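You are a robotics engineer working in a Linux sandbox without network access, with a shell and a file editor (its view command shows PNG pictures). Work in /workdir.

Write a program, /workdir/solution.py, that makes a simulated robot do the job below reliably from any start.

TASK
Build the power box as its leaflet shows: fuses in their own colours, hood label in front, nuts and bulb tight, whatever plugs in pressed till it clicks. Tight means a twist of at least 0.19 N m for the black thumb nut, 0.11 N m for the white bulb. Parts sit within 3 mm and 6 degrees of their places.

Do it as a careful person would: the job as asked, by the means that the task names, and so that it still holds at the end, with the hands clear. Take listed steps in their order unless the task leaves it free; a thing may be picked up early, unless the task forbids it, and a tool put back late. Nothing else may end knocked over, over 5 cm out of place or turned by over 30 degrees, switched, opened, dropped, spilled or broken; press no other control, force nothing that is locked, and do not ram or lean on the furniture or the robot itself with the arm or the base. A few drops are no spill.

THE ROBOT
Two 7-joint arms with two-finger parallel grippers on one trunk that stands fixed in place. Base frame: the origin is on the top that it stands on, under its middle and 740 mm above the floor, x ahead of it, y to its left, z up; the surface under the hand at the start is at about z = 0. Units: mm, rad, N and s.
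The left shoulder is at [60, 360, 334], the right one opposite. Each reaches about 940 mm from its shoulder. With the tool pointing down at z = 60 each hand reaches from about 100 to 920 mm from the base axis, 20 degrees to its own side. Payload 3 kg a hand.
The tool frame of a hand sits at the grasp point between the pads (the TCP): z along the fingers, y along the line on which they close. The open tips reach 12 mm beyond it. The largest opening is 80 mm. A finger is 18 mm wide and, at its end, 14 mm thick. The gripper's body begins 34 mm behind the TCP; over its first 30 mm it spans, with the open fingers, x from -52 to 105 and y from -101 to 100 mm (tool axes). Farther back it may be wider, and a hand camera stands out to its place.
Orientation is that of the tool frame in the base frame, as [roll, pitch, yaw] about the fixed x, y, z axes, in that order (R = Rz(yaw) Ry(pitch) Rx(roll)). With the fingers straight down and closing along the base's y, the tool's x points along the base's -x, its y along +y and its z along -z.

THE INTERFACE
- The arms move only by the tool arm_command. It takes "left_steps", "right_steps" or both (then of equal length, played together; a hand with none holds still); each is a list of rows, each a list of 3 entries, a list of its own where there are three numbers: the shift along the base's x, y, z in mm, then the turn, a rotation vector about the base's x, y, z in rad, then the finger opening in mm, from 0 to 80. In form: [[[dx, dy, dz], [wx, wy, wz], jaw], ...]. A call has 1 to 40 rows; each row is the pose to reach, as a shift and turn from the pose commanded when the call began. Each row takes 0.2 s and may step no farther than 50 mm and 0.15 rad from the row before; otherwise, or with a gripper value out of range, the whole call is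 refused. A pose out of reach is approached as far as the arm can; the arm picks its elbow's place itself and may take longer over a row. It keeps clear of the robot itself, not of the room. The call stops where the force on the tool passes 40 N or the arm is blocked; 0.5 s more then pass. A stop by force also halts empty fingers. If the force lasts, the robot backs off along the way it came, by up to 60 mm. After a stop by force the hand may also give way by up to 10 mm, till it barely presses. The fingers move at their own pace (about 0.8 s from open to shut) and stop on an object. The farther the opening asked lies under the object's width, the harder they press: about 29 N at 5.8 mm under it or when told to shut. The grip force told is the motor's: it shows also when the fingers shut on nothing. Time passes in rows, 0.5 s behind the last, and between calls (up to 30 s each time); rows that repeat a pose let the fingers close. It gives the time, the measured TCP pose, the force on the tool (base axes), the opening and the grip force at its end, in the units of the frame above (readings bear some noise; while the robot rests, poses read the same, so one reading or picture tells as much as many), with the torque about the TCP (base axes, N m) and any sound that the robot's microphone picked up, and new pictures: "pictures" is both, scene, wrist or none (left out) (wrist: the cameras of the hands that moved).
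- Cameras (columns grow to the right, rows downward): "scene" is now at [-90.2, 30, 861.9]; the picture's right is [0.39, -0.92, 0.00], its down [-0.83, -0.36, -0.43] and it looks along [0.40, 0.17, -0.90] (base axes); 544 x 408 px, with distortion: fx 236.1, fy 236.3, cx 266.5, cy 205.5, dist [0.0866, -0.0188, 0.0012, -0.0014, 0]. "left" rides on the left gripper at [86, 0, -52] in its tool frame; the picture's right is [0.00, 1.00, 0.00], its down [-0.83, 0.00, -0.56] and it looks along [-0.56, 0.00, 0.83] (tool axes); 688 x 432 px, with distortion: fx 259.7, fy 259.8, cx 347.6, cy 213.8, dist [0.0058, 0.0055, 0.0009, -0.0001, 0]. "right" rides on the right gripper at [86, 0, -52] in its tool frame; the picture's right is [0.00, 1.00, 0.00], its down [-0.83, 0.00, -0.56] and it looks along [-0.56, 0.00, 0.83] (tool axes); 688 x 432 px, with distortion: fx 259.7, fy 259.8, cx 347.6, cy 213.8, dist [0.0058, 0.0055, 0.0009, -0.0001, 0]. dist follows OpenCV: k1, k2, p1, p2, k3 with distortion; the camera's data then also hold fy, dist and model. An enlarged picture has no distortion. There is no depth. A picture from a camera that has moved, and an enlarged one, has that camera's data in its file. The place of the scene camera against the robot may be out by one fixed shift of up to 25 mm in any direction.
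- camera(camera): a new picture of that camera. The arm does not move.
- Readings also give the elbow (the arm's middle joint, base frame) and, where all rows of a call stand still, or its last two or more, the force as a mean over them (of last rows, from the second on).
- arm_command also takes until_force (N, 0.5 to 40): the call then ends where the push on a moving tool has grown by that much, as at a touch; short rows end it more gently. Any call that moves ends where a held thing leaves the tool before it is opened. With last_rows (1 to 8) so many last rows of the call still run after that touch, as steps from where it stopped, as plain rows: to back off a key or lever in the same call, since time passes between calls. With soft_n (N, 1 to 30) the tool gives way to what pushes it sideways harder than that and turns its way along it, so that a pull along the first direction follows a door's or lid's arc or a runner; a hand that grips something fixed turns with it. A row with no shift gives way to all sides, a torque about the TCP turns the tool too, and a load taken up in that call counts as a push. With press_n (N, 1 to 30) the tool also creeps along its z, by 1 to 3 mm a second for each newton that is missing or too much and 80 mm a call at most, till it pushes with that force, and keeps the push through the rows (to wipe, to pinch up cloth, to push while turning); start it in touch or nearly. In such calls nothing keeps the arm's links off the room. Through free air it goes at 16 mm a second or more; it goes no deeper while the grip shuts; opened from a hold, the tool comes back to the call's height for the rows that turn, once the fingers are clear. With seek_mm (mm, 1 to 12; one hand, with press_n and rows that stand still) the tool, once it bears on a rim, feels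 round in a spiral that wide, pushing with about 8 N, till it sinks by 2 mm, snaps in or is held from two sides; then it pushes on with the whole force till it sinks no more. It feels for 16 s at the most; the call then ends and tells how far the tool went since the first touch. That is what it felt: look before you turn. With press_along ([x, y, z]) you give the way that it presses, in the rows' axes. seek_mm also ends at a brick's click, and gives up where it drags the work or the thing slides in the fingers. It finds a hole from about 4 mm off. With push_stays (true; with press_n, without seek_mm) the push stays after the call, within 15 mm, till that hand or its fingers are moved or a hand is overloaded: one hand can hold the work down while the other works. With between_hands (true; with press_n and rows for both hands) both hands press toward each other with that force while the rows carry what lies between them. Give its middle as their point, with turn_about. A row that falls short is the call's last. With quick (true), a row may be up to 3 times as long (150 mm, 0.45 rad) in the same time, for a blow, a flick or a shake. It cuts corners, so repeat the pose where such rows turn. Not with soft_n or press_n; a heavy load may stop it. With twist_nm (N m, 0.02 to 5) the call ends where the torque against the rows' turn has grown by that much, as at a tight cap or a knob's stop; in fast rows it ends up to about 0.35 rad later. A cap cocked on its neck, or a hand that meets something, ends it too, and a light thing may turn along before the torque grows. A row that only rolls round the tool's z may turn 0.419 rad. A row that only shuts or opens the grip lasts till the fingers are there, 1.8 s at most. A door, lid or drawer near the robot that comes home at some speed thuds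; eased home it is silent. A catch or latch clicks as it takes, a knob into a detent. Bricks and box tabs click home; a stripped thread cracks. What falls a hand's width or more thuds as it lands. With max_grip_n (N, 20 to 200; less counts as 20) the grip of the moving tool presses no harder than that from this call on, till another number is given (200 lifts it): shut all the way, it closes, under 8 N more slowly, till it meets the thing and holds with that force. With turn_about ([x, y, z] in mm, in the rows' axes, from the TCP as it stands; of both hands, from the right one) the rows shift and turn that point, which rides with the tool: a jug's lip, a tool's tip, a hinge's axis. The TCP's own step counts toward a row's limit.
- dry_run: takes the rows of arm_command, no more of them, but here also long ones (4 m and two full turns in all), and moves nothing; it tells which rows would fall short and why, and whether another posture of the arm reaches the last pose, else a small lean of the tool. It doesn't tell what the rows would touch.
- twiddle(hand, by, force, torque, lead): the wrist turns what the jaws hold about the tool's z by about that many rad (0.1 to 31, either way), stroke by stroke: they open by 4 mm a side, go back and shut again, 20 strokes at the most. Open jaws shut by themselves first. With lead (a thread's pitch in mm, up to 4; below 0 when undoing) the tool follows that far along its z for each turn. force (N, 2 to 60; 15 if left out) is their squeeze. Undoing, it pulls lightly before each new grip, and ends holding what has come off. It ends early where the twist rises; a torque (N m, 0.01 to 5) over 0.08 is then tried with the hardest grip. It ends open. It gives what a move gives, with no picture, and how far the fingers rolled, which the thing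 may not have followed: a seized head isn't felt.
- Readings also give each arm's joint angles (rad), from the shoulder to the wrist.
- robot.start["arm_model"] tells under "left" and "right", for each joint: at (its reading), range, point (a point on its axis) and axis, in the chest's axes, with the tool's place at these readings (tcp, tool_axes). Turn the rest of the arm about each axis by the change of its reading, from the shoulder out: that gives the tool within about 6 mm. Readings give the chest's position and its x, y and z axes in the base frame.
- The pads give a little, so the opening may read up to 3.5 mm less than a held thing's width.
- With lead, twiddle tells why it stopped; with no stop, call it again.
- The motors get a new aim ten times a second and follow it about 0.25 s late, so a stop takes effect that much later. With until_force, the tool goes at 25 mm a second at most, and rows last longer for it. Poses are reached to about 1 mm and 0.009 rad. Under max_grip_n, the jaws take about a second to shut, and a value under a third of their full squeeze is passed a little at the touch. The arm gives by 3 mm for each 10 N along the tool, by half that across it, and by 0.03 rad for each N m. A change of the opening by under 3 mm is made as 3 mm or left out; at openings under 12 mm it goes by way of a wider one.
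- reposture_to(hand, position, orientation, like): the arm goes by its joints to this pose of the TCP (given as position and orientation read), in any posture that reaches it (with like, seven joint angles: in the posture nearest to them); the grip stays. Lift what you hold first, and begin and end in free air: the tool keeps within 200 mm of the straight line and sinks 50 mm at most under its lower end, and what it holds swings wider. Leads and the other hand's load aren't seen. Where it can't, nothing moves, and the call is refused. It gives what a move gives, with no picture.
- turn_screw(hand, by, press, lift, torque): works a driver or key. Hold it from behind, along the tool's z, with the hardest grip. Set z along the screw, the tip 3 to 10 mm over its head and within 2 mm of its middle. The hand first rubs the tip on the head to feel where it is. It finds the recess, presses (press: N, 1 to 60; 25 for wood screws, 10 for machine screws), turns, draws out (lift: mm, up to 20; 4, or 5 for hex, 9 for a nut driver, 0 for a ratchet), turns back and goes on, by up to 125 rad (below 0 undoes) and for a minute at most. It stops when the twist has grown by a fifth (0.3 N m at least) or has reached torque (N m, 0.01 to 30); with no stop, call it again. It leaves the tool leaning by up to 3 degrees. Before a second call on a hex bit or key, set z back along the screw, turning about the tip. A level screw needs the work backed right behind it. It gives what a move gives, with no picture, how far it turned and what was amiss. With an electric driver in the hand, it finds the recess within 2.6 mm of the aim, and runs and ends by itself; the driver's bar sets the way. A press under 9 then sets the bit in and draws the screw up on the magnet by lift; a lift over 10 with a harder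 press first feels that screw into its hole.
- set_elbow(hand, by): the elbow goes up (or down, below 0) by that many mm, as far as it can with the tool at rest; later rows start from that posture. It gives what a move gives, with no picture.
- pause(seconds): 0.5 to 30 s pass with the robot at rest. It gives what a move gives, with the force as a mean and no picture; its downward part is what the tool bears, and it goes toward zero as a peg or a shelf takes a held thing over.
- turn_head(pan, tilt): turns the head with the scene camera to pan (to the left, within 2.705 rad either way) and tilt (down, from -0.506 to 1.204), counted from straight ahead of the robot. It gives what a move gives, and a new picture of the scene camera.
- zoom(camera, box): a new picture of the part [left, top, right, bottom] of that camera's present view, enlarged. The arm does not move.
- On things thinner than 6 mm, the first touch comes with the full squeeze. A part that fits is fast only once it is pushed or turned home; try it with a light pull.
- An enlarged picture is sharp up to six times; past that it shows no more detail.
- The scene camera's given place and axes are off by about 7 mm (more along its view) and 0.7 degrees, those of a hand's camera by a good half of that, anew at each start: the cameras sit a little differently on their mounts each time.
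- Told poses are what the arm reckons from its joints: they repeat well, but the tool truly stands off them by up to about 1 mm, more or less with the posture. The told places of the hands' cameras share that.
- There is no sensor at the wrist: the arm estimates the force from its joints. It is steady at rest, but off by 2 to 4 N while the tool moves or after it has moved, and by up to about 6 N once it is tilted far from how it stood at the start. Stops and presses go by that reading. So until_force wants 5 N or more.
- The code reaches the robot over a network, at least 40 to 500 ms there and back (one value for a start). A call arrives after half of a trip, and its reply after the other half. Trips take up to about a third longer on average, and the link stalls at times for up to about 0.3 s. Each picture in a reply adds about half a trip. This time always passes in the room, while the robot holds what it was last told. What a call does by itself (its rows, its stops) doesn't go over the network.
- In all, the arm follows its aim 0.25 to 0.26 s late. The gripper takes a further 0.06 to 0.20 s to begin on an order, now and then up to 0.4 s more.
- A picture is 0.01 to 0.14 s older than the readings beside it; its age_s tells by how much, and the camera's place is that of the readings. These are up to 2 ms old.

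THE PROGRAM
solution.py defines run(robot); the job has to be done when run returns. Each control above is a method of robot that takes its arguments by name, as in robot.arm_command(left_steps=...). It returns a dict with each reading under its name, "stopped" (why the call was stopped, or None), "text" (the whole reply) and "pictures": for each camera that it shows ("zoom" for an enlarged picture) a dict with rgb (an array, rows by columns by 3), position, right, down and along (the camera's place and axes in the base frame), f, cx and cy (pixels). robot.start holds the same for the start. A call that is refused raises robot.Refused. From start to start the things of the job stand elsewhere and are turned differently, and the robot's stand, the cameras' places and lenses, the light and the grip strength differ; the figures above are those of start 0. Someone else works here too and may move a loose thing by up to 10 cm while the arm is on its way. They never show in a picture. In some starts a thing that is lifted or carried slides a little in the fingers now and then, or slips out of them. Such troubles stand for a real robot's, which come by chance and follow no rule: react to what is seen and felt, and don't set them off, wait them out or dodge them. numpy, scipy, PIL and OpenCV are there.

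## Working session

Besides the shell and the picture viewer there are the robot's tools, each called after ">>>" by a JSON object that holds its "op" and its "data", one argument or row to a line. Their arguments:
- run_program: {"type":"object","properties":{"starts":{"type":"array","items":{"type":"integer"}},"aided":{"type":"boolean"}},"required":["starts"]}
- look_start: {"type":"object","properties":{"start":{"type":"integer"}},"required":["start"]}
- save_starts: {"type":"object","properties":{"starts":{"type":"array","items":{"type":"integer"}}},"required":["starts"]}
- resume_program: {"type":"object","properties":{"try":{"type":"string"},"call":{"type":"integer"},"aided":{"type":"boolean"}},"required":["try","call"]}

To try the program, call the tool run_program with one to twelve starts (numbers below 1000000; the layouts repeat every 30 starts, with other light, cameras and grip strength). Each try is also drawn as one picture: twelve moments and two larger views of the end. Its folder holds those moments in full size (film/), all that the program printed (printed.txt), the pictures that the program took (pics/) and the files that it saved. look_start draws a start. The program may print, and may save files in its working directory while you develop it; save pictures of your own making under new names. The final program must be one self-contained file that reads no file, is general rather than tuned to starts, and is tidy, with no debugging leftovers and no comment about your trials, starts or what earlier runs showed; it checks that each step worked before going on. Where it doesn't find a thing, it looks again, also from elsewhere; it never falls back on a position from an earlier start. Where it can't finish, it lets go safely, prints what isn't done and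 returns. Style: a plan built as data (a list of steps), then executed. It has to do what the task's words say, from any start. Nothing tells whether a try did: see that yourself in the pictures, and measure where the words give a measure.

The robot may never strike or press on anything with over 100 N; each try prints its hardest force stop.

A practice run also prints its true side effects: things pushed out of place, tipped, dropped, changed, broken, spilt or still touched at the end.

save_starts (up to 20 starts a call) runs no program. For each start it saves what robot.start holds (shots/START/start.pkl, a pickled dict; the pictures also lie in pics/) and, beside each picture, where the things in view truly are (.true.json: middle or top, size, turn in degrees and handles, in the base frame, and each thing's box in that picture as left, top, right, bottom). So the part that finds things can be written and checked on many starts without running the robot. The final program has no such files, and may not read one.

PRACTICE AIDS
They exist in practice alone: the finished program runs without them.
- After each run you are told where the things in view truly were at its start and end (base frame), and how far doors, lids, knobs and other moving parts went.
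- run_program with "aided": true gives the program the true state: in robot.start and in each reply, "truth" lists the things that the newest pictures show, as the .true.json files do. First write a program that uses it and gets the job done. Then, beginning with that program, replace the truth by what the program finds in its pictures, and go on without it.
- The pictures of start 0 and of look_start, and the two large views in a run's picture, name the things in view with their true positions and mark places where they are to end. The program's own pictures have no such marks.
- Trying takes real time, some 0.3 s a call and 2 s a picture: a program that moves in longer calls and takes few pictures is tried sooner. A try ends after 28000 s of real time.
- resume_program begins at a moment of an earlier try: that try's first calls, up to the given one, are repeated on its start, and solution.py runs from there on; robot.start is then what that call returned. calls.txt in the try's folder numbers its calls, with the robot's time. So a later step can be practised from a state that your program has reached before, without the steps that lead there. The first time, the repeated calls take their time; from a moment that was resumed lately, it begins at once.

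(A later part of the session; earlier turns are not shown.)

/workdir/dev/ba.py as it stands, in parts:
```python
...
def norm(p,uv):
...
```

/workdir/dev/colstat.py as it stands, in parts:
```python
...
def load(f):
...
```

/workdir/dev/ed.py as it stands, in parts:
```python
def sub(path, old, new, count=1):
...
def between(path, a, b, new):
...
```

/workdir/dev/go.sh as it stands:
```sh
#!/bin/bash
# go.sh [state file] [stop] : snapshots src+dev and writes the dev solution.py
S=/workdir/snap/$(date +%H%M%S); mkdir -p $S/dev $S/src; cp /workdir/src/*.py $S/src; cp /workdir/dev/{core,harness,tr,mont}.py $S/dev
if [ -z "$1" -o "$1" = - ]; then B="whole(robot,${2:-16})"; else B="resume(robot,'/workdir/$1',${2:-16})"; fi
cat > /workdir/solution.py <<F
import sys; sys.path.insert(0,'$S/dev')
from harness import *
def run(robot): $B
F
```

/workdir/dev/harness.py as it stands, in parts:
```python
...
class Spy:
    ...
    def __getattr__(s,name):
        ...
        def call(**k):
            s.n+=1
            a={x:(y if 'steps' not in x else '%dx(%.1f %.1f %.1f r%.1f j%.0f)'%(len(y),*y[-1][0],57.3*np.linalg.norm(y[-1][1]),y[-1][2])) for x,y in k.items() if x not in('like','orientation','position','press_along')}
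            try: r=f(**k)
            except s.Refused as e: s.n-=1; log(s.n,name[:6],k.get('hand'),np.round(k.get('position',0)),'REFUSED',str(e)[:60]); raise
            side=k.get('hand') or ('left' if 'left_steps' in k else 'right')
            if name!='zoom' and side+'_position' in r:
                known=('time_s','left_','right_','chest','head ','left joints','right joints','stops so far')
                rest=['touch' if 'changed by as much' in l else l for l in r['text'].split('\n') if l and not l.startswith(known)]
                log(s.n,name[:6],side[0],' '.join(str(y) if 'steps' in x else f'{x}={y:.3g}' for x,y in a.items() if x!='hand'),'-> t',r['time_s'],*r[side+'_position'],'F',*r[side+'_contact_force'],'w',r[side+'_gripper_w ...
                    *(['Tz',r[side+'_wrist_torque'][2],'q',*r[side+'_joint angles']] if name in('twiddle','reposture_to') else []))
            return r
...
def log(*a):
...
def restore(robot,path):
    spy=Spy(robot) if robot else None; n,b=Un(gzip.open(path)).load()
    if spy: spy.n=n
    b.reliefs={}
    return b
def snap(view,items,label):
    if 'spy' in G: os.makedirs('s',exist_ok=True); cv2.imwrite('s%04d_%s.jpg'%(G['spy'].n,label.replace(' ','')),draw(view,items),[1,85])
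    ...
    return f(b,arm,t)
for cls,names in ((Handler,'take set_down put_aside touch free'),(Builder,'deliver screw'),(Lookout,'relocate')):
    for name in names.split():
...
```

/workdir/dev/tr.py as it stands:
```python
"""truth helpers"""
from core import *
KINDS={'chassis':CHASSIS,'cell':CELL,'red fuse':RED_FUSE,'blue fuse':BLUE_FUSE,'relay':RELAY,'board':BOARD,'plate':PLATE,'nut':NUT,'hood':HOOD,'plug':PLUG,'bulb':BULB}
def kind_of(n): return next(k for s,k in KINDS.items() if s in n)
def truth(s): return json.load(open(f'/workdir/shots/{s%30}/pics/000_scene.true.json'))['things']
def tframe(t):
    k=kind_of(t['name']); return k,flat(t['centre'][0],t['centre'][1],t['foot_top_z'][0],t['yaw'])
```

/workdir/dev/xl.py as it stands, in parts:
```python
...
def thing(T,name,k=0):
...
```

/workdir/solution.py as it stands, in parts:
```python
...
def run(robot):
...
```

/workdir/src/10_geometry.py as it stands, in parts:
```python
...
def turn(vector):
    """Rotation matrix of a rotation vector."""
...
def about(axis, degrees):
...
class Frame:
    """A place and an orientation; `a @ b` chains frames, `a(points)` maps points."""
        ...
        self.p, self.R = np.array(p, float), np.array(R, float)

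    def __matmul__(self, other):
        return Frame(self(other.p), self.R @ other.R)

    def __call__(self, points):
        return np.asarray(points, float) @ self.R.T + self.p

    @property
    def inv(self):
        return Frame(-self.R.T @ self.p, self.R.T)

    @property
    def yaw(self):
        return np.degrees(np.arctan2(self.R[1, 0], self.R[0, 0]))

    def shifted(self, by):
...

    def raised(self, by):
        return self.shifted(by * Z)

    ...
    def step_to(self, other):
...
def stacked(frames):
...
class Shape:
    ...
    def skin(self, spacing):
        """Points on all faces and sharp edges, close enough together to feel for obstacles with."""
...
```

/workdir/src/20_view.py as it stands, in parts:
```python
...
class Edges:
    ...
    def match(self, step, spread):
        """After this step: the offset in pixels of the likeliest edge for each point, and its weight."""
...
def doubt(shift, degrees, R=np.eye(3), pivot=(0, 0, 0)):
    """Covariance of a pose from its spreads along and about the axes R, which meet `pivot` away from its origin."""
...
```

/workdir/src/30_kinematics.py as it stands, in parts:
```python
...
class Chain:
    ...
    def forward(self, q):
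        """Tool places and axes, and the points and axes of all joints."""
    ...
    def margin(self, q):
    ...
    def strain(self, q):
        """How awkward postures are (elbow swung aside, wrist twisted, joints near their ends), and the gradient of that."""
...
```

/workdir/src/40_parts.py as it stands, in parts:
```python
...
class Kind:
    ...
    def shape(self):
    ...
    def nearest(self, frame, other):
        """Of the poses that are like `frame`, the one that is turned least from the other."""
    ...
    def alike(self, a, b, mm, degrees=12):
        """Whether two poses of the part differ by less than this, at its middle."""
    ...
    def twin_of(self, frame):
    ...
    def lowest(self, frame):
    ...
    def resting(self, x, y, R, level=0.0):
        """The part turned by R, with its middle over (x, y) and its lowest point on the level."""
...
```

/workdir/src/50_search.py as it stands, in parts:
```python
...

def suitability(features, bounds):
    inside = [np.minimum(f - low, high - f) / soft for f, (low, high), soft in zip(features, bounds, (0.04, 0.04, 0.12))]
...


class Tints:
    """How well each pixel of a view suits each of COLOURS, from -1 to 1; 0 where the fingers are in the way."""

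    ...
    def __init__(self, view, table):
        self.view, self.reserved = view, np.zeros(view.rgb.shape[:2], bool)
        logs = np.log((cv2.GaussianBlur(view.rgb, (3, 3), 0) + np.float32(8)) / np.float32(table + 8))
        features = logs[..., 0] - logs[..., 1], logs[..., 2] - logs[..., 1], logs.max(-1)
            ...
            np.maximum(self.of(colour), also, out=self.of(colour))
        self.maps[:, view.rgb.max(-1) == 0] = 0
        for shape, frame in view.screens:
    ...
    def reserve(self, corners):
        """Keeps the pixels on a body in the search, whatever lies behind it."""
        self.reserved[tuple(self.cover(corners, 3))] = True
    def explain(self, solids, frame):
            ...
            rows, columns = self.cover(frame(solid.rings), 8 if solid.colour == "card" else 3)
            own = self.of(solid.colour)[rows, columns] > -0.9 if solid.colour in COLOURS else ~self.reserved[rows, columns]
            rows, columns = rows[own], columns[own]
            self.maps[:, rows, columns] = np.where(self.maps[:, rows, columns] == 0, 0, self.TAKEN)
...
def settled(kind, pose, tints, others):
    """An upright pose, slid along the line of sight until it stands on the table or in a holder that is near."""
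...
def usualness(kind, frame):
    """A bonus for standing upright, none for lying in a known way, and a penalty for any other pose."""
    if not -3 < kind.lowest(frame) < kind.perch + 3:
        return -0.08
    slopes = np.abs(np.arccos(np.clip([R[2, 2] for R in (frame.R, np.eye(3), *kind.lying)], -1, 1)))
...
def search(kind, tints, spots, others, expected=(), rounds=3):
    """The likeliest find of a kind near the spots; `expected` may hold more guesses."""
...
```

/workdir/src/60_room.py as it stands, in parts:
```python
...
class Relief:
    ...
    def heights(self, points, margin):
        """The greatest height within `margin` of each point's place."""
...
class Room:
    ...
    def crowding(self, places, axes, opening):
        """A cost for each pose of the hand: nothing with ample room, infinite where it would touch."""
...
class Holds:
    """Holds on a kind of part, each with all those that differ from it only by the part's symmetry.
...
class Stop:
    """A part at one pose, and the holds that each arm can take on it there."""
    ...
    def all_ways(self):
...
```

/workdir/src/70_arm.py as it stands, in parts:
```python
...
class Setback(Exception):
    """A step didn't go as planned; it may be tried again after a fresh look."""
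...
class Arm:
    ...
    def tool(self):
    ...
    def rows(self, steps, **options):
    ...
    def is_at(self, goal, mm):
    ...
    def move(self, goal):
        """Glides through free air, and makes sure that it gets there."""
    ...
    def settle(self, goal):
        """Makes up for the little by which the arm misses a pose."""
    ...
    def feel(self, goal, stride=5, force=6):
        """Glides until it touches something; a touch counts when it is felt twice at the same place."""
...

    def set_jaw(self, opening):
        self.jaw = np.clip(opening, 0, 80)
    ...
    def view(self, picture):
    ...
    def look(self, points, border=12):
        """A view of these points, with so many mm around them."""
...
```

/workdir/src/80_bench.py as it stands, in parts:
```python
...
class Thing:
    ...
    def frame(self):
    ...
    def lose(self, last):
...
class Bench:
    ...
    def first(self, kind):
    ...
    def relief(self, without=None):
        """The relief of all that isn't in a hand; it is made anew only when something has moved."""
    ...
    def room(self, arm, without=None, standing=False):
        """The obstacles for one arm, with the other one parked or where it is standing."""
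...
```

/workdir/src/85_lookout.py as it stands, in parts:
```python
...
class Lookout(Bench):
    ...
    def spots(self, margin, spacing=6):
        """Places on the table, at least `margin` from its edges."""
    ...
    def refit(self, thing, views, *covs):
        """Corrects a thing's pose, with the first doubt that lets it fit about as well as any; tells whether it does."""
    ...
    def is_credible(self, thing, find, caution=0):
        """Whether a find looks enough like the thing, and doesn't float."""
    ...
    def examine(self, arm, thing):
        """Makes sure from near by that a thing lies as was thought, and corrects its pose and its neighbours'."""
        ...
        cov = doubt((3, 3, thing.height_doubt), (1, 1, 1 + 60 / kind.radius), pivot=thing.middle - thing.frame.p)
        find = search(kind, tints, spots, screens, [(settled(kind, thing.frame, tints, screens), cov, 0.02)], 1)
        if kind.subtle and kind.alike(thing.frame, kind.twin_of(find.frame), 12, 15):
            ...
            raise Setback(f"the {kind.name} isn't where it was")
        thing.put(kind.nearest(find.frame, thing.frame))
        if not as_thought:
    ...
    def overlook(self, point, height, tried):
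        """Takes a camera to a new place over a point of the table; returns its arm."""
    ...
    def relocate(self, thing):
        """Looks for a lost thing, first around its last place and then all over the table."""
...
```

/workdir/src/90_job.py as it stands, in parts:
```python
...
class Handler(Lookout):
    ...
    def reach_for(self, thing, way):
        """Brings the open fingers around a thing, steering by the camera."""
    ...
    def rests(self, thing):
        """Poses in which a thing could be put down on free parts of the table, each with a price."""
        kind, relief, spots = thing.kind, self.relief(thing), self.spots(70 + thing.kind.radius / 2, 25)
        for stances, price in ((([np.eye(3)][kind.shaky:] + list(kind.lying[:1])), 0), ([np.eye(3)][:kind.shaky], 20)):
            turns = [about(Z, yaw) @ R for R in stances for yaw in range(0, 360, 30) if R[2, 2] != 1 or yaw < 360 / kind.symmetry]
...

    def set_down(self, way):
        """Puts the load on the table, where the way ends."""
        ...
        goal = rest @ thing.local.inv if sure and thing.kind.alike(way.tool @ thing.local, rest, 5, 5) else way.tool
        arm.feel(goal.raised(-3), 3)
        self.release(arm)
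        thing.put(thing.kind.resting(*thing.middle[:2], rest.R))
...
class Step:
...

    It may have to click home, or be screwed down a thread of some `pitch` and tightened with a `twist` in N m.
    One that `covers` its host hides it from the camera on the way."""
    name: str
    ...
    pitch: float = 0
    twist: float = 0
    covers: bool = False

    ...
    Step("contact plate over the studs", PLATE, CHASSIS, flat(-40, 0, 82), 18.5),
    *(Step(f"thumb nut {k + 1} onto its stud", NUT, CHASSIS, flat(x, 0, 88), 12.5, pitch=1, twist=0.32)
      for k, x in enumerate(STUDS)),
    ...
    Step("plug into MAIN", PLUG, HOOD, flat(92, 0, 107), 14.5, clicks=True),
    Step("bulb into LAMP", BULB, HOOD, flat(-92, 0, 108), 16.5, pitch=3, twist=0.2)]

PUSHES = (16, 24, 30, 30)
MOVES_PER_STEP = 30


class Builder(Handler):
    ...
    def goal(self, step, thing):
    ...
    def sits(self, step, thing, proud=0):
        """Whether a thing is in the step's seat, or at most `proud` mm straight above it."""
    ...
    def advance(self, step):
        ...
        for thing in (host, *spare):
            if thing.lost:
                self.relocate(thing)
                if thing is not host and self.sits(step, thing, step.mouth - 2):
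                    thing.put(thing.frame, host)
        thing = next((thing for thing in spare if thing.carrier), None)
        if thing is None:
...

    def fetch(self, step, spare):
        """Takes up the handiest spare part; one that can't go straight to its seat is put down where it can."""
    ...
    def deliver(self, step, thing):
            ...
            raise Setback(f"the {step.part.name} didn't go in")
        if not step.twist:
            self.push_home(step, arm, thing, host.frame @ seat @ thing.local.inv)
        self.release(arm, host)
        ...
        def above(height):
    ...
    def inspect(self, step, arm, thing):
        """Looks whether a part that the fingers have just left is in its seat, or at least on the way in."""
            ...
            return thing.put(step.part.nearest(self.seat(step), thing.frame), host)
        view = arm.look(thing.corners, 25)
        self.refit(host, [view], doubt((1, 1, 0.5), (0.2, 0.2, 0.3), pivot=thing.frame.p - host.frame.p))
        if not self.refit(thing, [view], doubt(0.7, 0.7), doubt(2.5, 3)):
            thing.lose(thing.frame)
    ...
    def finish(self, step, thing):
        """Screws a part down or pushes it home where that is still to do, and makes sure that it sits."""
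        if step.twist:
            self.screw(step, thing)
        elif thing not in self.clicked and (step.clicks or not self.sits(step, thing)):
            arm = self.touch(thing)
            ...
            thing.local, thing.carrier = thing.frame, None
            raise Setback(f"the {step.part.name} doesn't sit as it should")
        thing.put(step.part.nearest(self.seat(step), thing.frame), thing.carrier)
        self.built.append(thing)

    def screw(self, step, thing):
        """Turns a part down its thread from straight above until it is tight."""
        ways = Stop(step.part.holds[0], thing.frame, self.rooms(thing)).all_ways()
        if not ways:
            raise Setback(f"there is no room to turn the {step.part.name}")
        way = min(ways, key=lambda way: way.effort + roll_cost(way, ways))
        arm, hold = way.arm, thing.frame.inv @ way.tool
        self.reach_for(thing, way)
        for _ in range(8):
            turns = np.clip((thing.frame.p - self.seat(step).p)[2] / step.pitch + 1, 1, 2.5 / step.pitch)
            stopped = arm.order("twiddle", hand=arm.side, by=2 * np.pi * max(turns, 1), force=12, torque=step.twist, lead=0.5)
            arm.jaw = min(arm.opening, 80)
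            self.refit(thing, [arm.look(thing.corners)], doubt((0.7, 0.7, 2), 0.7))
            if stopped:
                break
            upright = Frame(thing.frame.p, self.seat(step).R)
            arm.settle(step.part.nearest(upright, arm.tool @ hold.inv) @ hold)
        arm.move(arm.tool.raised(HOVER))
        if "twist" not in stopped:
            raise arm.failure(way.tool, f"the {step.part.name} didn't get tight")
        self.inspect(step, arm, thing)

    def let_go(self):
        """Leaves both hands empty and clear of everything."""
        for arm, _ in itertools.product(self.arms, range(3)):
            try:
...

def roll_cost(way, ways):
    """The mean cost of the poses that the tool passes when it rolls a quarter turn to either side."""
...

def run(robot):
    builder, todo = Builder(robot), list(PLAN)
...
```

View /workdir/dev/v/a.png

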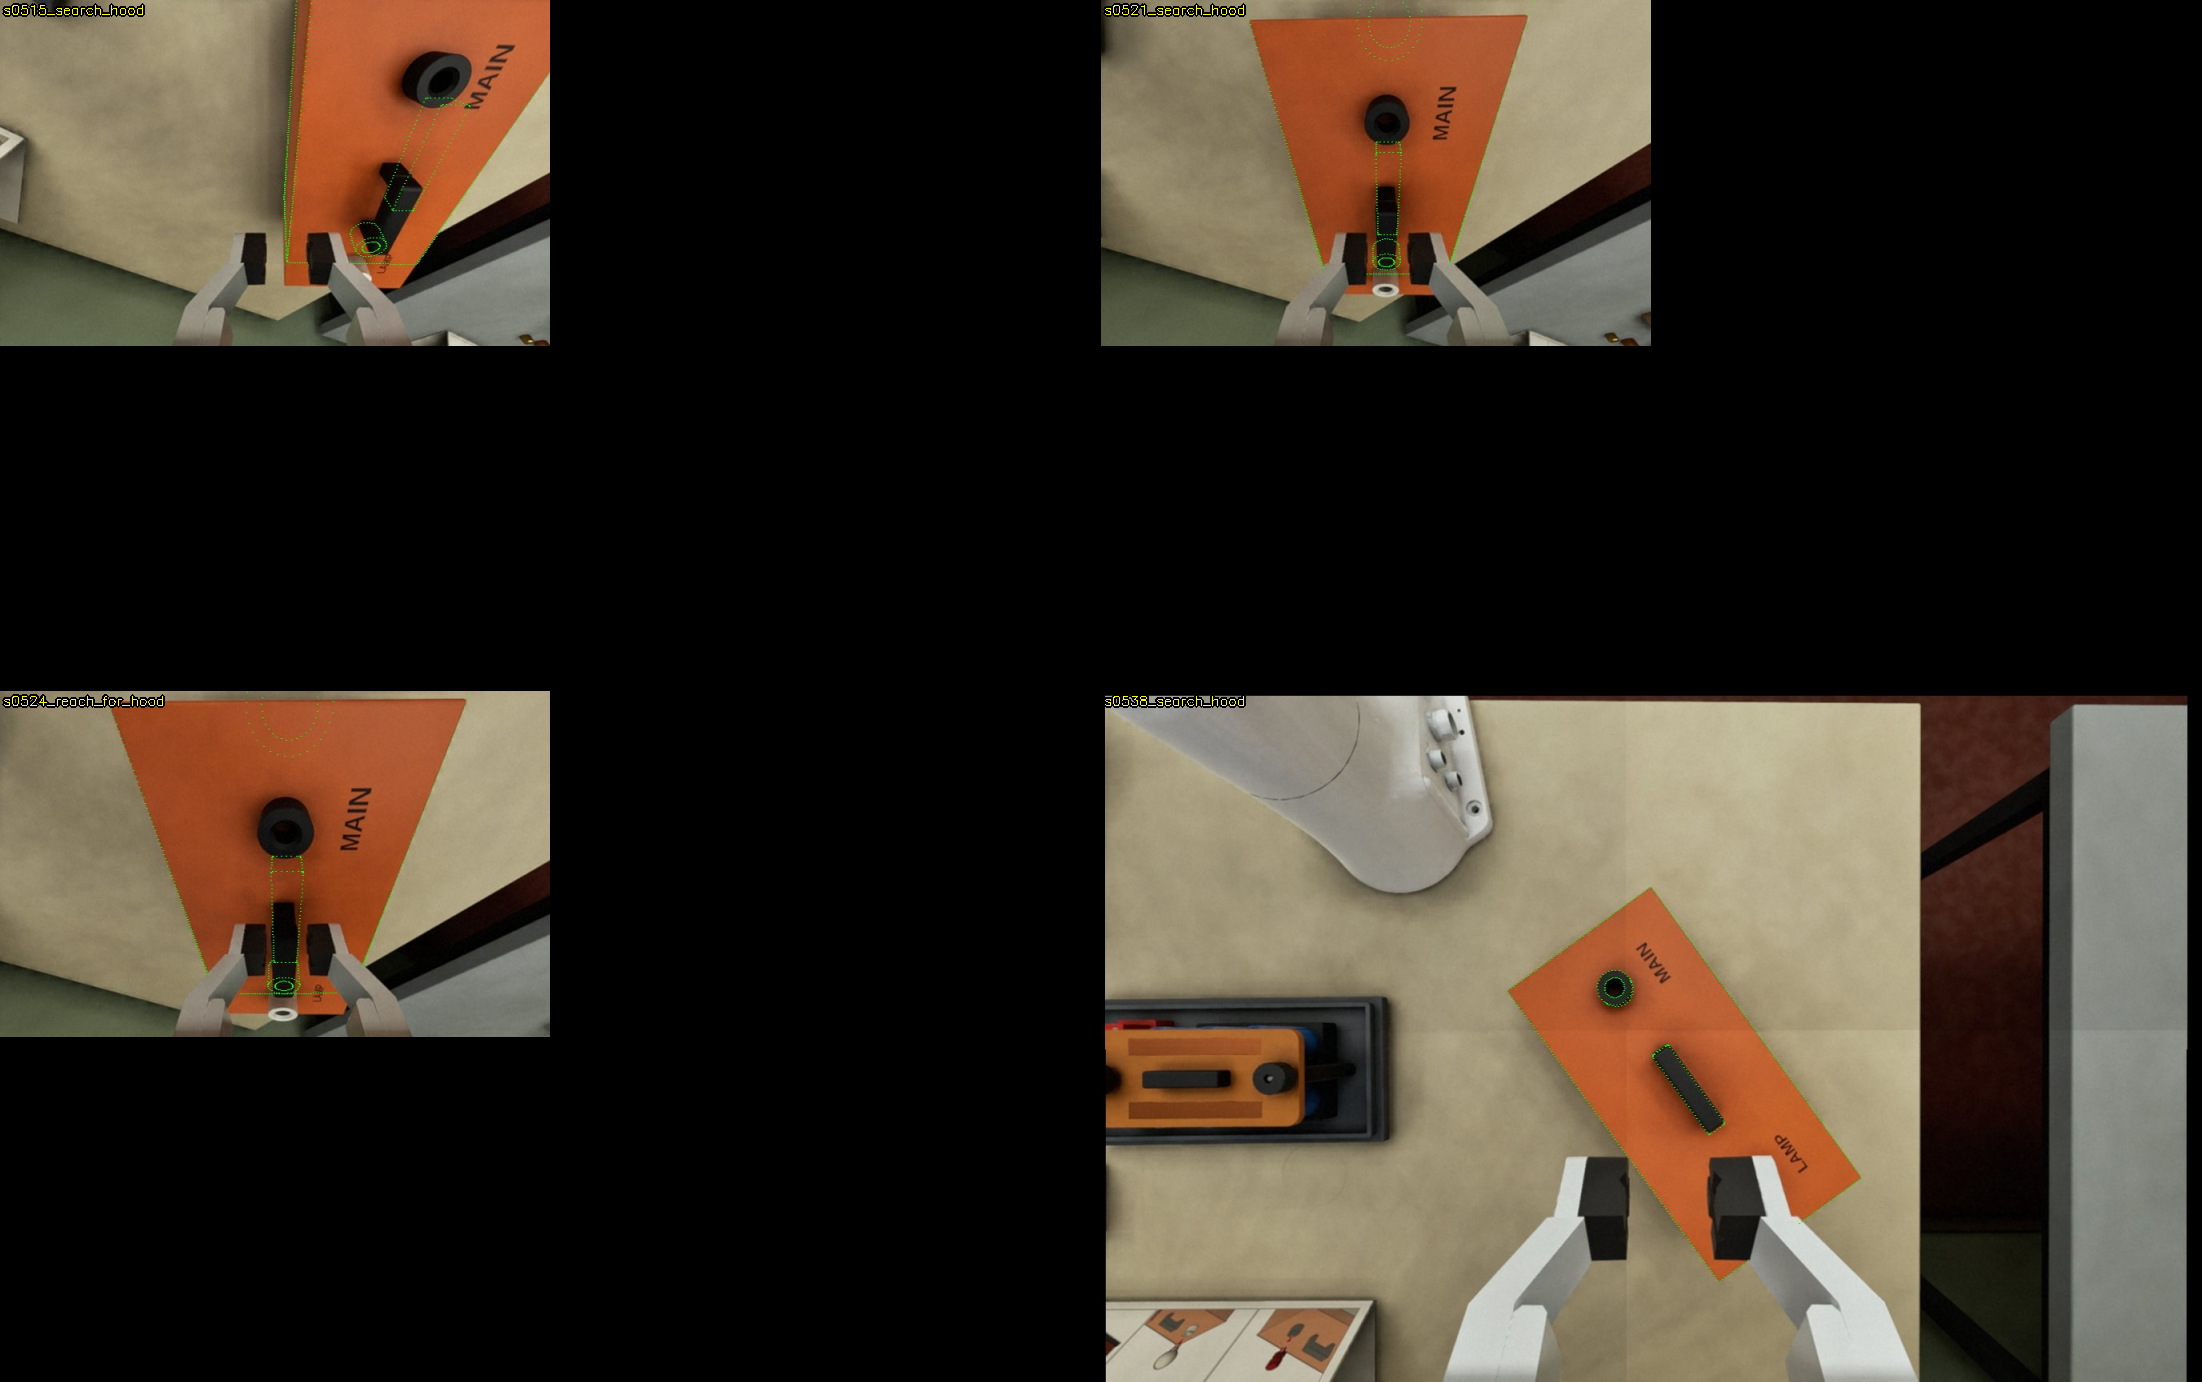

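```bash
cd /workdir/dev && tail -32 ../runs/035_start110/log.txt | sed 's/ Tz .*//; s/  */ /g' | cut -c1-150 | head -16; cat > t.py <<'E'
from harness import *
import glob
b=restore(None,sorted(glob.glob('/workdir/runs/035_start110/state_*'))[-1])
for t in b.things:
    if t.carrier in b.arms: print(t.kind.name,t.frame,t.local,t.carrier.tool); arm=t.carrier; th=t
for rest,price in list(b.rests(th))[:3]:
    holds = Holds(arm.load.kind, [(arm.load.local.inv, arm.opening + JAW_ROOM, 0)])
    s=Stop(holds, rest, {arm: b.room(arm)}); print(rest,s.costs[arm][:6], s.places[0], s.axes[0][2])
E
python t.py; cat ../src/20_view.py | sed -n 60,185p
```

```text
1062 arm_co l 1x(-0.2 -0.6 -0.0 r0.4 j31) -> t 2467.2 443.0 101.6 16.3 F -0.6 0.7 2.2 w 31.4 0.0
1063 arm_co l 1x(0.7 0.7 -0.4 r0.4 j31) -> t 2467.9 443.8 102.8 15.9 F -0.2 0.8 2.4 w 31.4 0.1
1064 arm_co l 1x(0.0 0.0 0.0 r0.0 j0) -> t 2468.9 443.6 102.5 15.9 F -0.7 1.2 0.7 w 25.1 36.8
1065 arm_co l 2x(0.0 0.0 50.0 r0.0 j0) -> t 2469.9 443.6 102.4 65.1 F 0.4 -0.3 1.3 w 25.1 37.3
 fit check_hold thumb nut 0.80 0.82 0.85 n188 [ 0.3 0. 0.6 -0.2 -0. 0. ] 
== state 1066 call 1066
-- deliver thumb nut [439.7 100.5 50.3] [-134.8 0.5 1. ] cpu 127
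-- put_aside cpu 127
!! SETBACK there is no place to put the thumb nut down
== state 1066 call 1066
-- deliver thumb nut [439.7 100.5 50.3] [-134.8 0.5 1. ] cpu 127
-- put_aside cpu 127
!! SETBACK there is no place to put the thumb nut down
== state 1066 call 1066
-- deliver thumb nut [439.7 100.5 50.3] [-134.8 0.5 1. ] cpu 128
-- put_aside cpu 128
thumb nut [439.7 100.5  50.3] [-134.8    0.5    1. ] [-5.4 -0.1 14.5] [ -27.6  -34.2 -163.3] [443.6 102.4  65.1] [-157.6  -36.8 -179.5]
[440. 100.   0.] [0. 0. 0.] [inf inf inf inf inf inf] [435.75 101.71  14.78] [ 0.61  0.01 -0.79]
[440.  107.5  12.4] [ 0.  0. 90.] [inf inf inf inf inf inf] [435.75  92.72  14.11] [-0.3  -0.92 -0.24]
[436.2 106.5  12.4] [30.  0. 90.] [inf inf inf inf inf inf] [439.96  91.57  14.11] [-0.3  -0.92 -0.24]

    def inside(self, pixels, margin=0):
        x, y = np.moveaxis(pixels, -1, 0)
        return (np.minimum(x, y) >= margin) & (x <= self.size[0] - 1 - margin) & (y <= self.size[1] - 1 - margin)

    def cut(self, points, border):
        """The part of this view that holds the points, with so many mm around them."""
        pixels, pad = self.project(points), 12 + border * self.focal[0] / max(self.depth(points).min(), 50)
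        low = np.clip(pixels.min(0) - pad, 0, self.size - 8).astype(int)
        high = np.clip(pixels.max(0) + pad, low + 8, self.size).astype(int)
        part = object.__new__(View)
        vars(part).update(frame=self.frame, focal=self.focal, screens=self.screens, size=high - low,
                          centre=self.centre - low, rgb=self.rgb[low[1]:high[1], low[0]:high[0]])
        return part

    def screened(self, points, others=()):
        """Which points are behind the robot's fingers or one of the other (shape, frame) pairs."""
        hidden = np.zeros(len(points), bool)
        for shape, frame in [*self.screens, *others]:
            back = frame.inv
            hidden |= shape.hides(back(self.frame.p), back(points))
        return hidden


def sample(image, pixels):
    pixels = pixels.astype(np.float32)
    return cv2.remap(image, pixels[..., 0], pixels[..., 1], cv2.INTER_LINEAR, borderMode=cv2.BORDER_REPLICATE)


class Edges:
    """The edge points of a shape that show in one view, and how their pixels follow a step of the shape."""

    def __init__(self, shape, frame, view, others=()):
        index = shape.seen_edges(frame.inv(view.frame.p))
        points = frame(shape.points[index])
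        keep = view.inside(view.project(points), 3) & (view.depth(points) > 20)
        keep[keep] = ~view.screened(points[keep], others)
        index, self.points, self.view = index[keep], points[keep], view
        self.arms, self.weight = self.points - frame.p, shape.weight[index]
        self.pixels = view.project(self.points)
        self.along = unit(view.project(self.points + 0.1 * shape.tangents[index] @ frame.R.T) - self.pixels)
        self.across = self.along[:, ::-1] * (1, -1)
        slope = np.stack([((view.project(self.points + 0.1 * e) - self.pixels) * self.across).sum(1) * 10
                          for e in np.eye(3)], 1)
        self.rates = np.c_[slope, np.cross(self.arms, slope)]
        self.scale = view.focal[0] / view.depth(self.points)

    def scores(self, steps, blur):
        """How well the edges run along the picture's after each of these steps, give or take `blur` mm."""
        some = slice(None, None, len(self.points) // 150 + 1)
        grain = cv2.GaussianBlur(self.view.grain, (0, 0), max(1.0, blur * self.scale.mean()))
        moved = self.points[some] + steps[:, None, :3] + np.cross(steps[:, None, 3:], self.arms[some])
        nx, ny = self.across[some].T
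        agreement = (sample(grain, self.view.project(moved)) * np.c_[nx * nx - ny * ny, 2 * nx * ny]).sum(-1)
        return agreement @ self.weight[some] * some.step * max(1.0, blur * self.scale.mean())

    def probe(self, reach):
        """Reads the picture across each edge point, `reach` mm to either side."""
        half = int(np.clip(np.ceil(reach * self.scale.max()), 3, 60))
        line = self.pixels[:, None] + self.across[:, None] * np.arange(-half - 2, half + 3)[:, None]
        tones = sum(sample(self.view.tones, line + self.along[:, None] * s) for s in (-2, 0, 2)) / 3
        rise = np.sqrt(((tones[:, 2:] - tones[:, :-2]) ** 2).mean(-1))
        before, here, after = rise[:, :-2], rise[:, 1:-1], rise[:, 2:]
        self.peaks = np.where((here > before) & (here >= after), here ** 2 / (here ** 2 + FAINT_EDGE ** 2), 0)
        self.places = np.arange(-half, half + 1) + np.clip(
            0.5 * (before - after) / np.minimum(before - 2 * here + after, -1e-6), -1, 1)

    def match(self, step, spread):
        """After this step: the offset in pixels of the likeliest edge for each point, and its weight."""
        width = np.maximum(spread * self.scale, 0.7)[:, None]
        merit = self.peaks * np.exp(-0.5 * ((self.places - (self.rates @ step)[:, None]) / width) ** 2)
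        best = np.arange(len(merit)), merit.argmax(1)
        return self.places[best], merit[best] * self.weight


def doubt(shift, degrees, R=np.eye(3), pivot=(0, 0, 0)):
    """Covariance of a pose from its spreads along and about the axes R, which meet `pivot` away from its origin."""
    sigma = np.r_[np.broadcast_to(shift, 3), np.radians(np.broadcast_to(degrees, 3))]
    root = np.block([[R, cross_matrix(pivot) @ R], [0 * R, R]]) * sigma
    return root @ root.T


@dataclass
class Fit:
    """A fitted pose with its covariance, the share of its edges that were found, and how many show."""
    frame: Frame
    cov: np.ndarray
    support: float = 0.0
    shown: float = 0.0


def fit_edges(pairs, guess, cov, others=()):
    """The pose near `guess` at which the edges of the (shape, view) pairs lie on those in the pictures."""
    def edges_at(frame):
        return [e for e in (Edges(shape, frame, view, others) for shape, view in pairs) if len(e.points) > 3]

    frame, prior, root = guess, np.linalg.inv(cov), np.linalg.cholesky(cov)
    pairs = [(shape, view.cut(guess(shape.corners), 10 + 3 * np.sqrt(cov.max()))) for shape, view in pairs]
    edges = edges_at(frame)
    if not edges:
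        return Fit(guess, cov)
    spread = np.sqrt(np.mean(np.concatenate([((e.rates @ root) ** 2).sum(1) / e.scale ** 2 for e in edges])))
    draws, share = np.random.default_rng(0).normal(size=(1500, 6)), 1.0
    while spread * share > 0.8 and edges:
        steps = np.vstack([np.zeros(6), draws @ root.T * share * 1.2])
        total = steps + guess.step_to(frame)
        merit = sum(e.scores(steps, 0.3 * spread * share) for e in edges) / sum(e.weight.sum() for e in edges)
        frame = frame.nudged(steps[np.argmax(merit - 0.004 * (total @ prior * total).sum(1))])
        edges, share = edges_at(frame), share / 2
    for spread in (0.9, 0.5, 0.25, 0.15):
        edges = edges_at(frame)
        if not edges:
            return Fit(guess, cov)
        rates = np.vstack([e.rates for e in edges])
        trust = np.concatenate([0.1 / (0.4 ** 2 + (0.1 * e.scale) ** 2) for e in edges])
        step = np.zeros(6)
        for e in edges:
            e.probe(3 * spread)
        for _ in range(6):
            offsets, found = np.concatenate([e.match(step, spread) for e in edges], 1)
            information = rates.T @ (rates * (found * trust)[:, None]) + prior
            step = np.linalg.solve(information, rates.T @ (found * trust * offsets) - prior @ guess.step_to(frame))
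        support = sum(e.match(step, 0.3)[1].sum() for e in edges)
        frame = frame.nudged(step)
    shown = sum(e.weight.sum() for e in edges)
    return Fit(frame, np.linalg.inv(information), support / shown, shown)
```

```bash
cd /workdir && grep -h -E '^   search .*\] \[.*\] \[' runs/03[2-5]_*/log.txt | sed -E 's/^   search ([a-z ]+) ([-0-9.]+) s([0-9.]+).*/\1|\2|\3/' | python -c "
import sys,collections
d=collections.defaultdict(list)
for l in sys.stdin:
    k,a,b=l.strip().split('|'); d[k].append((float(b),float(a)))
for k,v in d.items(): print(k,len(v),' '.join('%.2f/%.2f'%x for x in sorted(v)[:9]),'... med',sorted(v)[len(v)//2])
"; sed -n 1,50p src/30_kinematics.py | grep -n -E 'def |"""|return'; cat dev/ed.py
```

```text
11:    """The joints of one arm; all methods work on many postures at once."""
13:    def __init__(self, model, chest):
21:    def forward(self, q):
22:        """Tool places and axes, and the points and axes of all joints."""
31:        return R @ self.tool.p + p, R @ self.tool.R, np.stack(points, 1), np.stack(axes, 1)
33:    def pose(self, q):
35:        return Frame(place, axes)
37:    def margin(self, q):
38:        return np.minimum(q - self.low, self.high - q).min(-1)
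40:    def strain(self, q):
41:        """How awkward postures are (elbow swung aside, wrist twisted, joints near their ends), and the gradient of that."""
45:        return (rest * q + twisted ** 2 + 12 * beyond ** 2).sum(-1), 2 * (rest + twisted + 12 * beyond)
47:    def solve(self, places, axes, q, steps=60, relax=True):
48:        """Postures for tool poses, starting from q, and whether each one reaches its pose."""
def sub(path, old, new, count=1):
    import glob
    path=glob.glob(f'/workdir/src/{path}*')[0] if path[0].isdigit() else path
    s=open(path).read(); assert old in s, (path, old); open(path,'w').write(s.replace(old,new,count))
def between(path, a, b, new):
    import glob
    path=glob.glob(f'/workdir/src/{path}*')[0] if path[0].isdigit() else path
    s=open(path).read(); i=s.index(a); j=s.index(b,i) if b else len(s); open(path,'w').write(s[:i]+new+s[j:])Traceback (most recent call last):
  File "<string>", line 5, in <module>
    k,a,b=l.strip().split('|'); d[k].append((float(b),float(a)))
    ^^^^^
ValueError: not enough values to unpack (expected 3, got 1)
```

```bash
cd /workdir && cat > dev/stat.py <<'E'
import sys,collections,re,glob
d=collections.defaultdict(list); f=collections.defaultdict(list)
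for p in sys.argv[1:]:
  for l in open(p+'/log.txt'):
    m=re.match(r'   search ([a-z ]+) ([-0-9.]+) s([0-9.]+) .*\] \[.*\] \[',l)
    if m: d[m[1]].append((float(m[3]),float(m[2])))
    m=re.match(r'   fit (\w+) ([a-z ]+) ([0-9. ]+) n',l)
    if m and m[1]!='examine': f[m[2]].append((max(map(float,m[3].split())),m[1]))
for k,v in d.items(): print(k,len(v),' '.join('%.2f/%.2f'%x for x in sorted(v)[:6]),'... med',sorted(v)[len(v)//2])
for k,v in f.items(): print(k,len(v),' '.join('%.2f%s'%(a,b[:9]) for a,b in sorted(v)[:5]),'... med',sorted(v)[len(v)//2][0])
E
python dev/stat.py runs/03[2-5]_*; cd dev; cat > t.py <<'E'
from harness import *
b=restore(None,'/workdir/runs/035_start110/state_0430.pkl')
for a in b.arms:
    (p,),(R,),(pts,),(ax,)=a.chain.forward(a.q[None]); print(ax[6]@R[:,2], a.chain.low[6],a.chain.high[6])
E
python t.py; sed -n 40,46p ../src/30_kinematics.py
```

```text
cell 19 0.57/0.67 0.60/0.68 0.61/0.70 0.62/0.55 0.62/0.62 0.63/0.70 ... med (0.65, 0.73)
red fuse 4 0.63/0.68 0.78/0.81 0.83/0.90 0.85/0.87 ... med (0.83, 0.9)
blue fuse 3 0.74/0.70 0.75/0.79 0.82/0.80 ... med (0.75, 0.79)
relay 11 0.37/0.59 0.63/0.70 0.69/0.65 0.69/0.70 0.71/0.84 0.72/0.85 ... med (0.72, 0.85)
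charger board 6 0.51/0.31 0.60/0.39 0.79/0.59 0.81/0.59 0.83/0.53 0.83/0.56 ... med (0.81, 0.59)
contact plate 3 0.58/0.70 0.69/0.83 0.75/0.84 ... med (0.69, 0.83)
thumb nut 15 0.00/0.01 0.60/0.75 0.67/0.83 0.71/0.83 0.71/0.84 0.74/0.86 ... med (0.75, 0.86)
hood 4 0.38/0.52 0.47/0.60 0.73/0.73 0.73/0.74 ... med (0.73, 0.73)
plug 2 0.61/0.77 0.61/0.78 ... med (0.61, 0.78)
bulb 2 0.60/0.57 0.78/0.71 ... med (0.78, 0.71)
cell 168 0.39inspect 0.58reach_for 0.61reach_for 0.62reach_for 0.62reach_for ... med 0.73
chassis 275 0.00inspect 0.00inspect 0.20enter 0.23enter 0.23enter ... med 0.73
red fuse 20 0.75reach_for 0.76reach_for 0.77reach_for 0.77reach_for 0.79reach_for ... med 0.83
blue fuse 18 0.72reach_for 0.75reach_for 0.77check_hol 0.77reach_for 0.78check_hol ... med 0.8
relay 61 0.44reach_for 0.55reach_for 0.58check_hol 0.59check_hol 0.59check_hol ... med 0.72
charger board 20 0.52reach_for 0.72check_hol 0.75check_hol 0.76check_hol 0.77check_hol ... med 0.8
contact plate 26 0.46check_hol 0.50reach_for 0.53inspect 0.56check_hol 0.56inspect ... med 0.66
thumb nut 191 0.60check_hol 0.61reach_for 0.62reach_for 0.63reach_for 0.64check_hol ... med 0.74
hood 34 0.45reach_for 0.53check_hos 0.62check_hos 0.63check_hol 0.63check_hos ... med 0.72
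plug 15 0.58reach_for 0.58reach_for 0.59inspect 0.60reach_for 0.61check_hol ... med 0.62
bulb 33 0.43reach_for 0.51check_hol 0.54check_hol 0.60screw 0.61reach_for ... med 0.7
-1.0000000000000002 -3.64774 2.07694
0.9999999999999997 -3.64774 2.07694
    def strain(self, q):
        """How awkward postures are (elbow swung aside, wrist twisted, joints near their ends), and the gradient of that."""
        beyond = q - np.clip(q, self.low + 0.35, self.high - 0.35)
        twisted = (q - np.clip(q, -1.2, 1.2)) * (0, 0, 0, 0, 1, 0, 0)
        rest = q * (0.03, 0, 0.3, 0, 0.1, 0, 0)
        return (rest * q + twisted ** 2 + 12 * beyond ** 2).sum(-1), 2 * (rest + twisted + 12 * beyond)
```

```bash
cd /workdir/dev && cat > t.py <<'E'
from ed import *
# --- arm
sub('70','''    @property
    def camera(self):''','''    @property
    def twist(self):
        """The torque against a clockwise turn, seen from above."""
        return self.readings[f"{self.side}_wrist_torque"][2]

    @property
    def camera(self):''')
sub('70','''    def set_jaw(self, opening):''','''    def roll(self, angle, jaw, **options):
        """Sets the jaws, then rolls the tool about its own axis; returns why it was stopped, if it was."""
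        self.jaw, shares = jaw, np.linspace(0, 1, 2 + int(abs(angle) / 0.39))
        return self.rows([np.r_[0, 0, 0, share * angle * self.tool.R[:, 2]] for share in shares], **options)

    def roll_back(self, start, jaw):
        self.roll(self.tool.step_to(start)[3:] @ self.tool.R[:, 2], jaw)
        if not self.is_at(start, 1.2):
            self.settle(start)

    def set_jaw(self, opening):''')
# --- search
sub('50','''    if not -3 < kind.lowest(frame) < kind.perch + 3:
        return -0.08''','''    if np.abs(kind.lowest(frame) - (0, kind.perch)).min() > 2:
        return -0.08''')
sub('50','''        """Keeps the pixels on a body in the search, whatever lies behind it."""''','''        """Keeps the pixels on a body in the search, whatever lies around it."""''')
sub('50','''            own = self.of(solid.colour)[rows, columns] > -0.9 if solid.colour in COLOURS else ~self.reserved[rows, columns]
''','''            own = ~self.reserved[rows, columns]
            if solid.colour in COLOURS:
                own &= self.of(solid.colour)[rows, columns] > -0.9
''')
# --- lookout
between('85','''        find = search(kind, tints, spots, screens, [(settled''','''        thing.put(kind.nearest(find.frame, thing.frame))''','''        thought = settled(kind, thing.frame, tints, screens)
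        bonus = 0.02 + usualness(kind, kind.resting(0, 0, thought.R)) - usualness(kind, thought)
        find = search(kind, tints, spots, screens, [(thought, cov, bonus)], 1)
        if kind.subtle and kind.alike(thing.frame, kind.twin_of(find.frame), 12, 15):
            find.frame = kind.twin_of(find.frame)
        as_thought = kind.alike(thing.frame, find.frame, 12, 15)
        if kind.radius > 60:
            found = as_thought and find.support > 0.55 - 0.1 * len(thing.ghosts)
        else:
            found = self.is_credible(thing, find, 0.1) or as_thought and (find.likeness > LIKELY or find.support > 0.5)
        if not found:
            thing.ghosts.append(thing.frame)
            thing.lose(thing.frame)
            raise Setback(f"the {kind.name} isn't where it was")
''')
# --- job
between('90','''        for stances, price in ((([np.eye(3)]''','''    def set_down''','''        upright, lying = [np.eye(3)], list(kind.lying[:1])
        for stances, level, price in ((upright[kind.shaky:] + lying, 0, 0), (upright, 3, 20), ([thing.frame.R], 7, 30)):
            turns = [about(Z, yaw) @ R for R in stances for yaw in range(0, 360, 30) if R[2, 2] != 1 or yaw < 360 / kind.symmetry]
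            for middle, R in itertools.product(REST_AREAS, turns):
                skins = kind.resting(0, 0, R)(kind.skin[::3]) + np.c_[spots, np.zeros(len(spots))][:, None]
                free = np.array([~relief.heights(skins, margin).any(1) for margin in (16, 40, 62, 110)])
                merit = np.where(free[0], free.sum(0) - np.linalg.norm(spots - middle, axis=1) / 70, -np.inf)
                if np.isfinite(merit.max()):
                    yield kind.resting(*spots[merit.argmax()], R, level), price

''')
sub('90','''        arm.feel(goal.raised(-3), 3)
''','''        arm.feel(goal.raised(-3 - thing.kind.lowest(rest)), 3)
''')
sub('90','''    It may have to click home, or be screwed down a thread of some `pitch` and tightened with a `twist` in N m.
    One that `covers` its host hides it from the camera on the way."""''','''    It may have to click home, or be screwed down a thread of some `pitch` with the pads `squeeze` mm under its width.
    One that `covers` its host hides it from the camera on the way."""''')
sub('90','''    twist: float = 0
''','''    squeeze: float = 0
''')
sub('90','12.5, pitch=1, twist=0.32)','12.5, pitch=1, squeeze=10)')
sub('90','pitch=3, twist=0.2)]','pitch=3, squeeze=4.5)]')
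sub('90','''PUSHES = (16, 24, 30, 30)
''','''PUSHES = (16, 24, 30, 30)
TIGHT = 0.22  # N m: more than either thread needs, as the wrist's reading is noisy
''')
between('90','''            if thing.lost:
                self.relocate(thing)''','''        thing = next((thing for thing in spare if thing.carrier), None)''','''            if thing.lost:
                self.find_again(step, thing)
''')
sub('90','''    def fetch(self, step, spare):''','''    def find_again(self, step, thing):
        """Looks for a lost thing; a part that was lost over its seat may have dropped into it."""
        seat, is_part = self.seat(step), thing.kind is step.part
        arm = is_part and np.linalg.norm((thing.middle - seat.p)[:2]) < 40 and self.overlook(seat.p[:2], seat.p[2] + 230, [])
        if arm:
            thing.put(seat.raised(step.mouth / 4))
            with suppress(Setback):
                self.examine(arm, thing)
        if thing.lost:
            self.relocate(thing)
        if is_part and self.sits(step, thing, step.mouth - 2):
            thing.put(thing.frame, self.first(step.host))

    def fetch(self, step, spare):''')
sub('90','        if not step.twist:\n            self.push_home','        if not step.pitch:\n            self.push_home')
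sub('90','''        view = arm.look(thing.corners, 25)
        self.refit(host, [view], doubt((1, 1, 0.5), (0.2, 0.2, 0.3), pivot=thing.frame.p - host.frame.p))
        if not self.refit(thing, [view], doubt(0.7, 0.7), doubt(2.5, 3)):''','''        self.refit(host, [arm.look(host.corners)], doubt((1.5, 1.5, 0.5), (0.2, 0.2, 0.6)))
        if not self.refit(thing, [arm.look(thing.corners)], doubt(0.7, 0.7), doubt(2.5, 3)):''')
between('90','''        if step.twist:
            self.screw''','''        elif thing not in self.clicked''','''        tight = step.pitch and self.screw(step, thing)
        if tight and not thing.lost:
            thing.put(self.seat(step).raised((thing.frame.p - self.seat(step).p)[2]), self.first(step.host))
''')
sub('90','elif thing not in self.clicked and (step.clicks','if not step.pitch and thing not in self.clicked and (step.clicks')
sub('90','''            raise Setback(f"the {step.part.name} doesn't sit as it should")
''','''            raise Setback(f"the {step.part.name} doesn't sit as it should")
        if step.pitch and not tight:
            raise Setback(f"the {step.part.name} didn't get tight")
''')
between('90','    def screw(self','    def let_go','''    def screw(self, step, thing):
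        """Turns a part down its thread from straight above, stroke by stroke; tells whether it got tight."""
        seat, rooms = self.seat(step), self.rooms(thing)
        ways = Stop(step.part.holds[0], Frame((*thing.middle[:2], seat.p[2] + 3), seat.R), rooms).all_ways()
        cost, stroke, way = min((sweep(way, rooms[way.arm]) for way in ways), key=lambda option: option[0], default=(np.inf, 0, None))
        if not np.isfinite(cost):
            raise Setback(f"there is no room to turn the {step.part.name}")
        self.reach_for(thing, way)
        arm, grip, start, idle, tight = way.arm, way.jaw - JAW_ROOM - step.squeeze, way.arm.tool, [], False
        for _ in range(int(2 * np.pi * ((thing.frame.p - seat.p)[2] / step.pitch + 4) / stroke)):
            idle.append(arm.twist)
            resisted = arm.roll(stroke, grip, twist_nm=TIGHT + 0.03) or arm.twist - np.mean(idle) > TIGHT - 0.05
            arm.roll_back(start, way.jaw)
            if resisted:
                twists = sorted((arm.roll(0.1, grip), arm.twist)[1] for _ in range(6))
                arm.roll_back(start, way.jaw)
                tight = np.mean(twists[3:]) - np.mean([*idle, arm.twist]) > TIGHT
            if tight:
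                break
        arm.move(arm.tool.raised(HOVER))
        thing.put(thing.frame.raised((seat.p - thing.frame.p)[2]), thing.carrier)
        self.inspect(step, arm, thing)
        return tight

''')
between('90','def roll_cost','def run(','''def sweep(way, room):
    """The cost and the angle of the best clockwise stroke from a way's pose, and that way."""
    chain, angles = way.arm.chain, np.radians(np.arange(15, 166, 15))
    q = way.q + np.outer(angles * -way.arm.sign, np.eye(7)[6])
    costs = room.crowding(*stacked([way.tool @ Frame(R=turn(angle * Z)) for angle in angles]), way.jaw)
    costs = np.maximum.accumulate(np.where(chain.margin(q) > 0.08, costs + chain.strain(q)[0], np.inf)) + 8 / angles
    return way.effort + costs[2:].min(), angles[2:][costs[2:].argmin()], way


''')
E
python t.py; head -14 ../src/10_geometry.py; grep -n "def turn" -A3 ../src/10_geometry.py
```

```text
import itertools
from dataclasses import dataclass, field
from functools import cache, cached_property

import cv2
import numpy as np
from scipy import ndimage
from scipy.spatial.transform import Rotation

# ---------------------------------------------------------------------------
# Frames
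# ---------------------------------------------------------------------------

X, Y, Z = np.eye(3)
26:def turn(vector):
27-    """Rotation matrix of a rotation vector."""
28-    return cv2.Rodrigues(np.asarray(vector, float))[0]
29-
--
31:def turn_vector(matrix):
32-    return Rotation.from_matrix(matrix).as_rotvec()
33-
34-
```

```bash
cd /workdir/dev && cat > t.py <<'E'
from ed import *
sub('10','import itertools\n','''"""Builds the power box: finds its parts with the hand cameras, then works through PLAN step by step."""

import itertools
from contextlib import suppress
''')
sub('90','''    q = way.q + np.outer(angles * -way.arm.sign, np.eye(7)[6])
''','''    q = way.q + np.outer(angles, np.eye(7)[6]) * (chain.forward(way.q[None])[3][0, 6] @ way.tool.R[:, 2])
''')
sub('90','''        thing.put(thing.frame.raised((seat.p - thing.frame.p)[2]), thing.carrier)
        self.inspect''','''        if tight:
            thing.put(thing.frame.raised((seat.p - thing.frame.p)[2]), thing.carrier)
        self.inspect''')
between('50','def suitability','class Tints','''def suitabilities(rgb, table):
    """How well pixels suit each of COLOURS, judged against the table's colour."""
    def suitability(bounds):
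        inside = [np.minimum(f - low, high - f) / soft for f, (low, high), soft in zip(features, bounds, (0.04, 0.04, 0.12))]
        return np.clip(np.minimum.reduce(inside), -1, 1)

    logs = np.log((rgb + np.float32(8)) / np.float32(table + 8))
    features = logs[..., 0] - logs[..., 1], logs[..., 2] - logs[..., 1], logs.max(-1)
    maps, black = {colour: suitability(bounds) for colour, bounds in COLOURS.items()}, suitability(BLACK)
    for colour, also in (("dark", black), ("green", np.minimum(black, 0.4)), ("print", np.minimum(-maps["table"], 0.15))):
        maps[colour] = np.maximum(maps[colour], also)
    return list(maps.values())


''')
between('50','        logs = np.log((cv2.GaussianBlur','        self.maps[:, view.rgb.max','''        self.maps, smooth = np.zeros((len(COLOURS), *view.rgb.shape[:2]), np.float16), cv2.GaussianBlur(view.rgb, (3, 3), 0)
        for top in range(0, len(smooth), 64):
            self.maps[:, top:top + 64] = suitabilities(smooth[top:top + 64], table)
''')
sub('/workdir/dev/harness.py',"""*(['Tz',r[side+'_wrist_torque'][2],'q',*r[side+'_joint angles']] if name in('twiddle','reposture_to') else []))""","""'Tz',r[side+'_wrist_torque'][2],*(['q',*r[side+'_joint angles']] if name=='reposture_to' else []))""")
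sub('/workdir/dev/harness.py',"'deliver screw'","'deliver screw find_again'")
E
python t.py; grep -n "\.sign\b" ../src/*.py; cat > t.py <<'E'
import resource,tsearch,glob
tsearch.go(glob.glob('/workdir/runs/029_start63')[0]); print(resource.getrusage(0).ru_maxrss//1024)
E
python t.py; cd ..; dev/go.sh runs/035_start110/state_0430.pkl 13
```

```text
../src/30_kinematics.py:19:        self.shoulder, self.hand = self.points[0], np.sign(self.axes[0, 2])
../src/30_kinematics.py:52:                mirrored = q * (1, -1, 1, 1, 1, 1, 1) - np.sign(q) * (np.pi, 0, np.pi, 0, 0, 0, 0)
../src/70_arm.py:24:        self.sign = 1 if side == "left" else -1
../src/90_job.py:128:        tools = [Frame(top() - R @ (7 * np.sign(R[2, 0]) * -bool(pitch), 0, TIPS), R) for R, pitch in leans]
63 18s ho74 ch73 le79@485,316,0 co78 ra70 ce59 ce60 ce58 ce59 ce59 ce51 bu71 bu41 re73 ch55 pl69 re68 bl65 th88 th85
301
```

```bash
cd /workdir/dev && python - <<'E'
from ed import *
sub('70','''        self.sign = 1 if side == "left" else -1
''','')
sub('/workdir/dev/harness.py',"    b.reliefs={}\n","    b.reliefs={}\n    if robot: b.arms[0].readings.update({k:v for k,v in robot.start.items() if k.startswith(('left_','right_'))})\n")
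E
cd ..; dev/go.sh runs/035_start110/state_0430.pkl 13
```

```text
(no output)
```

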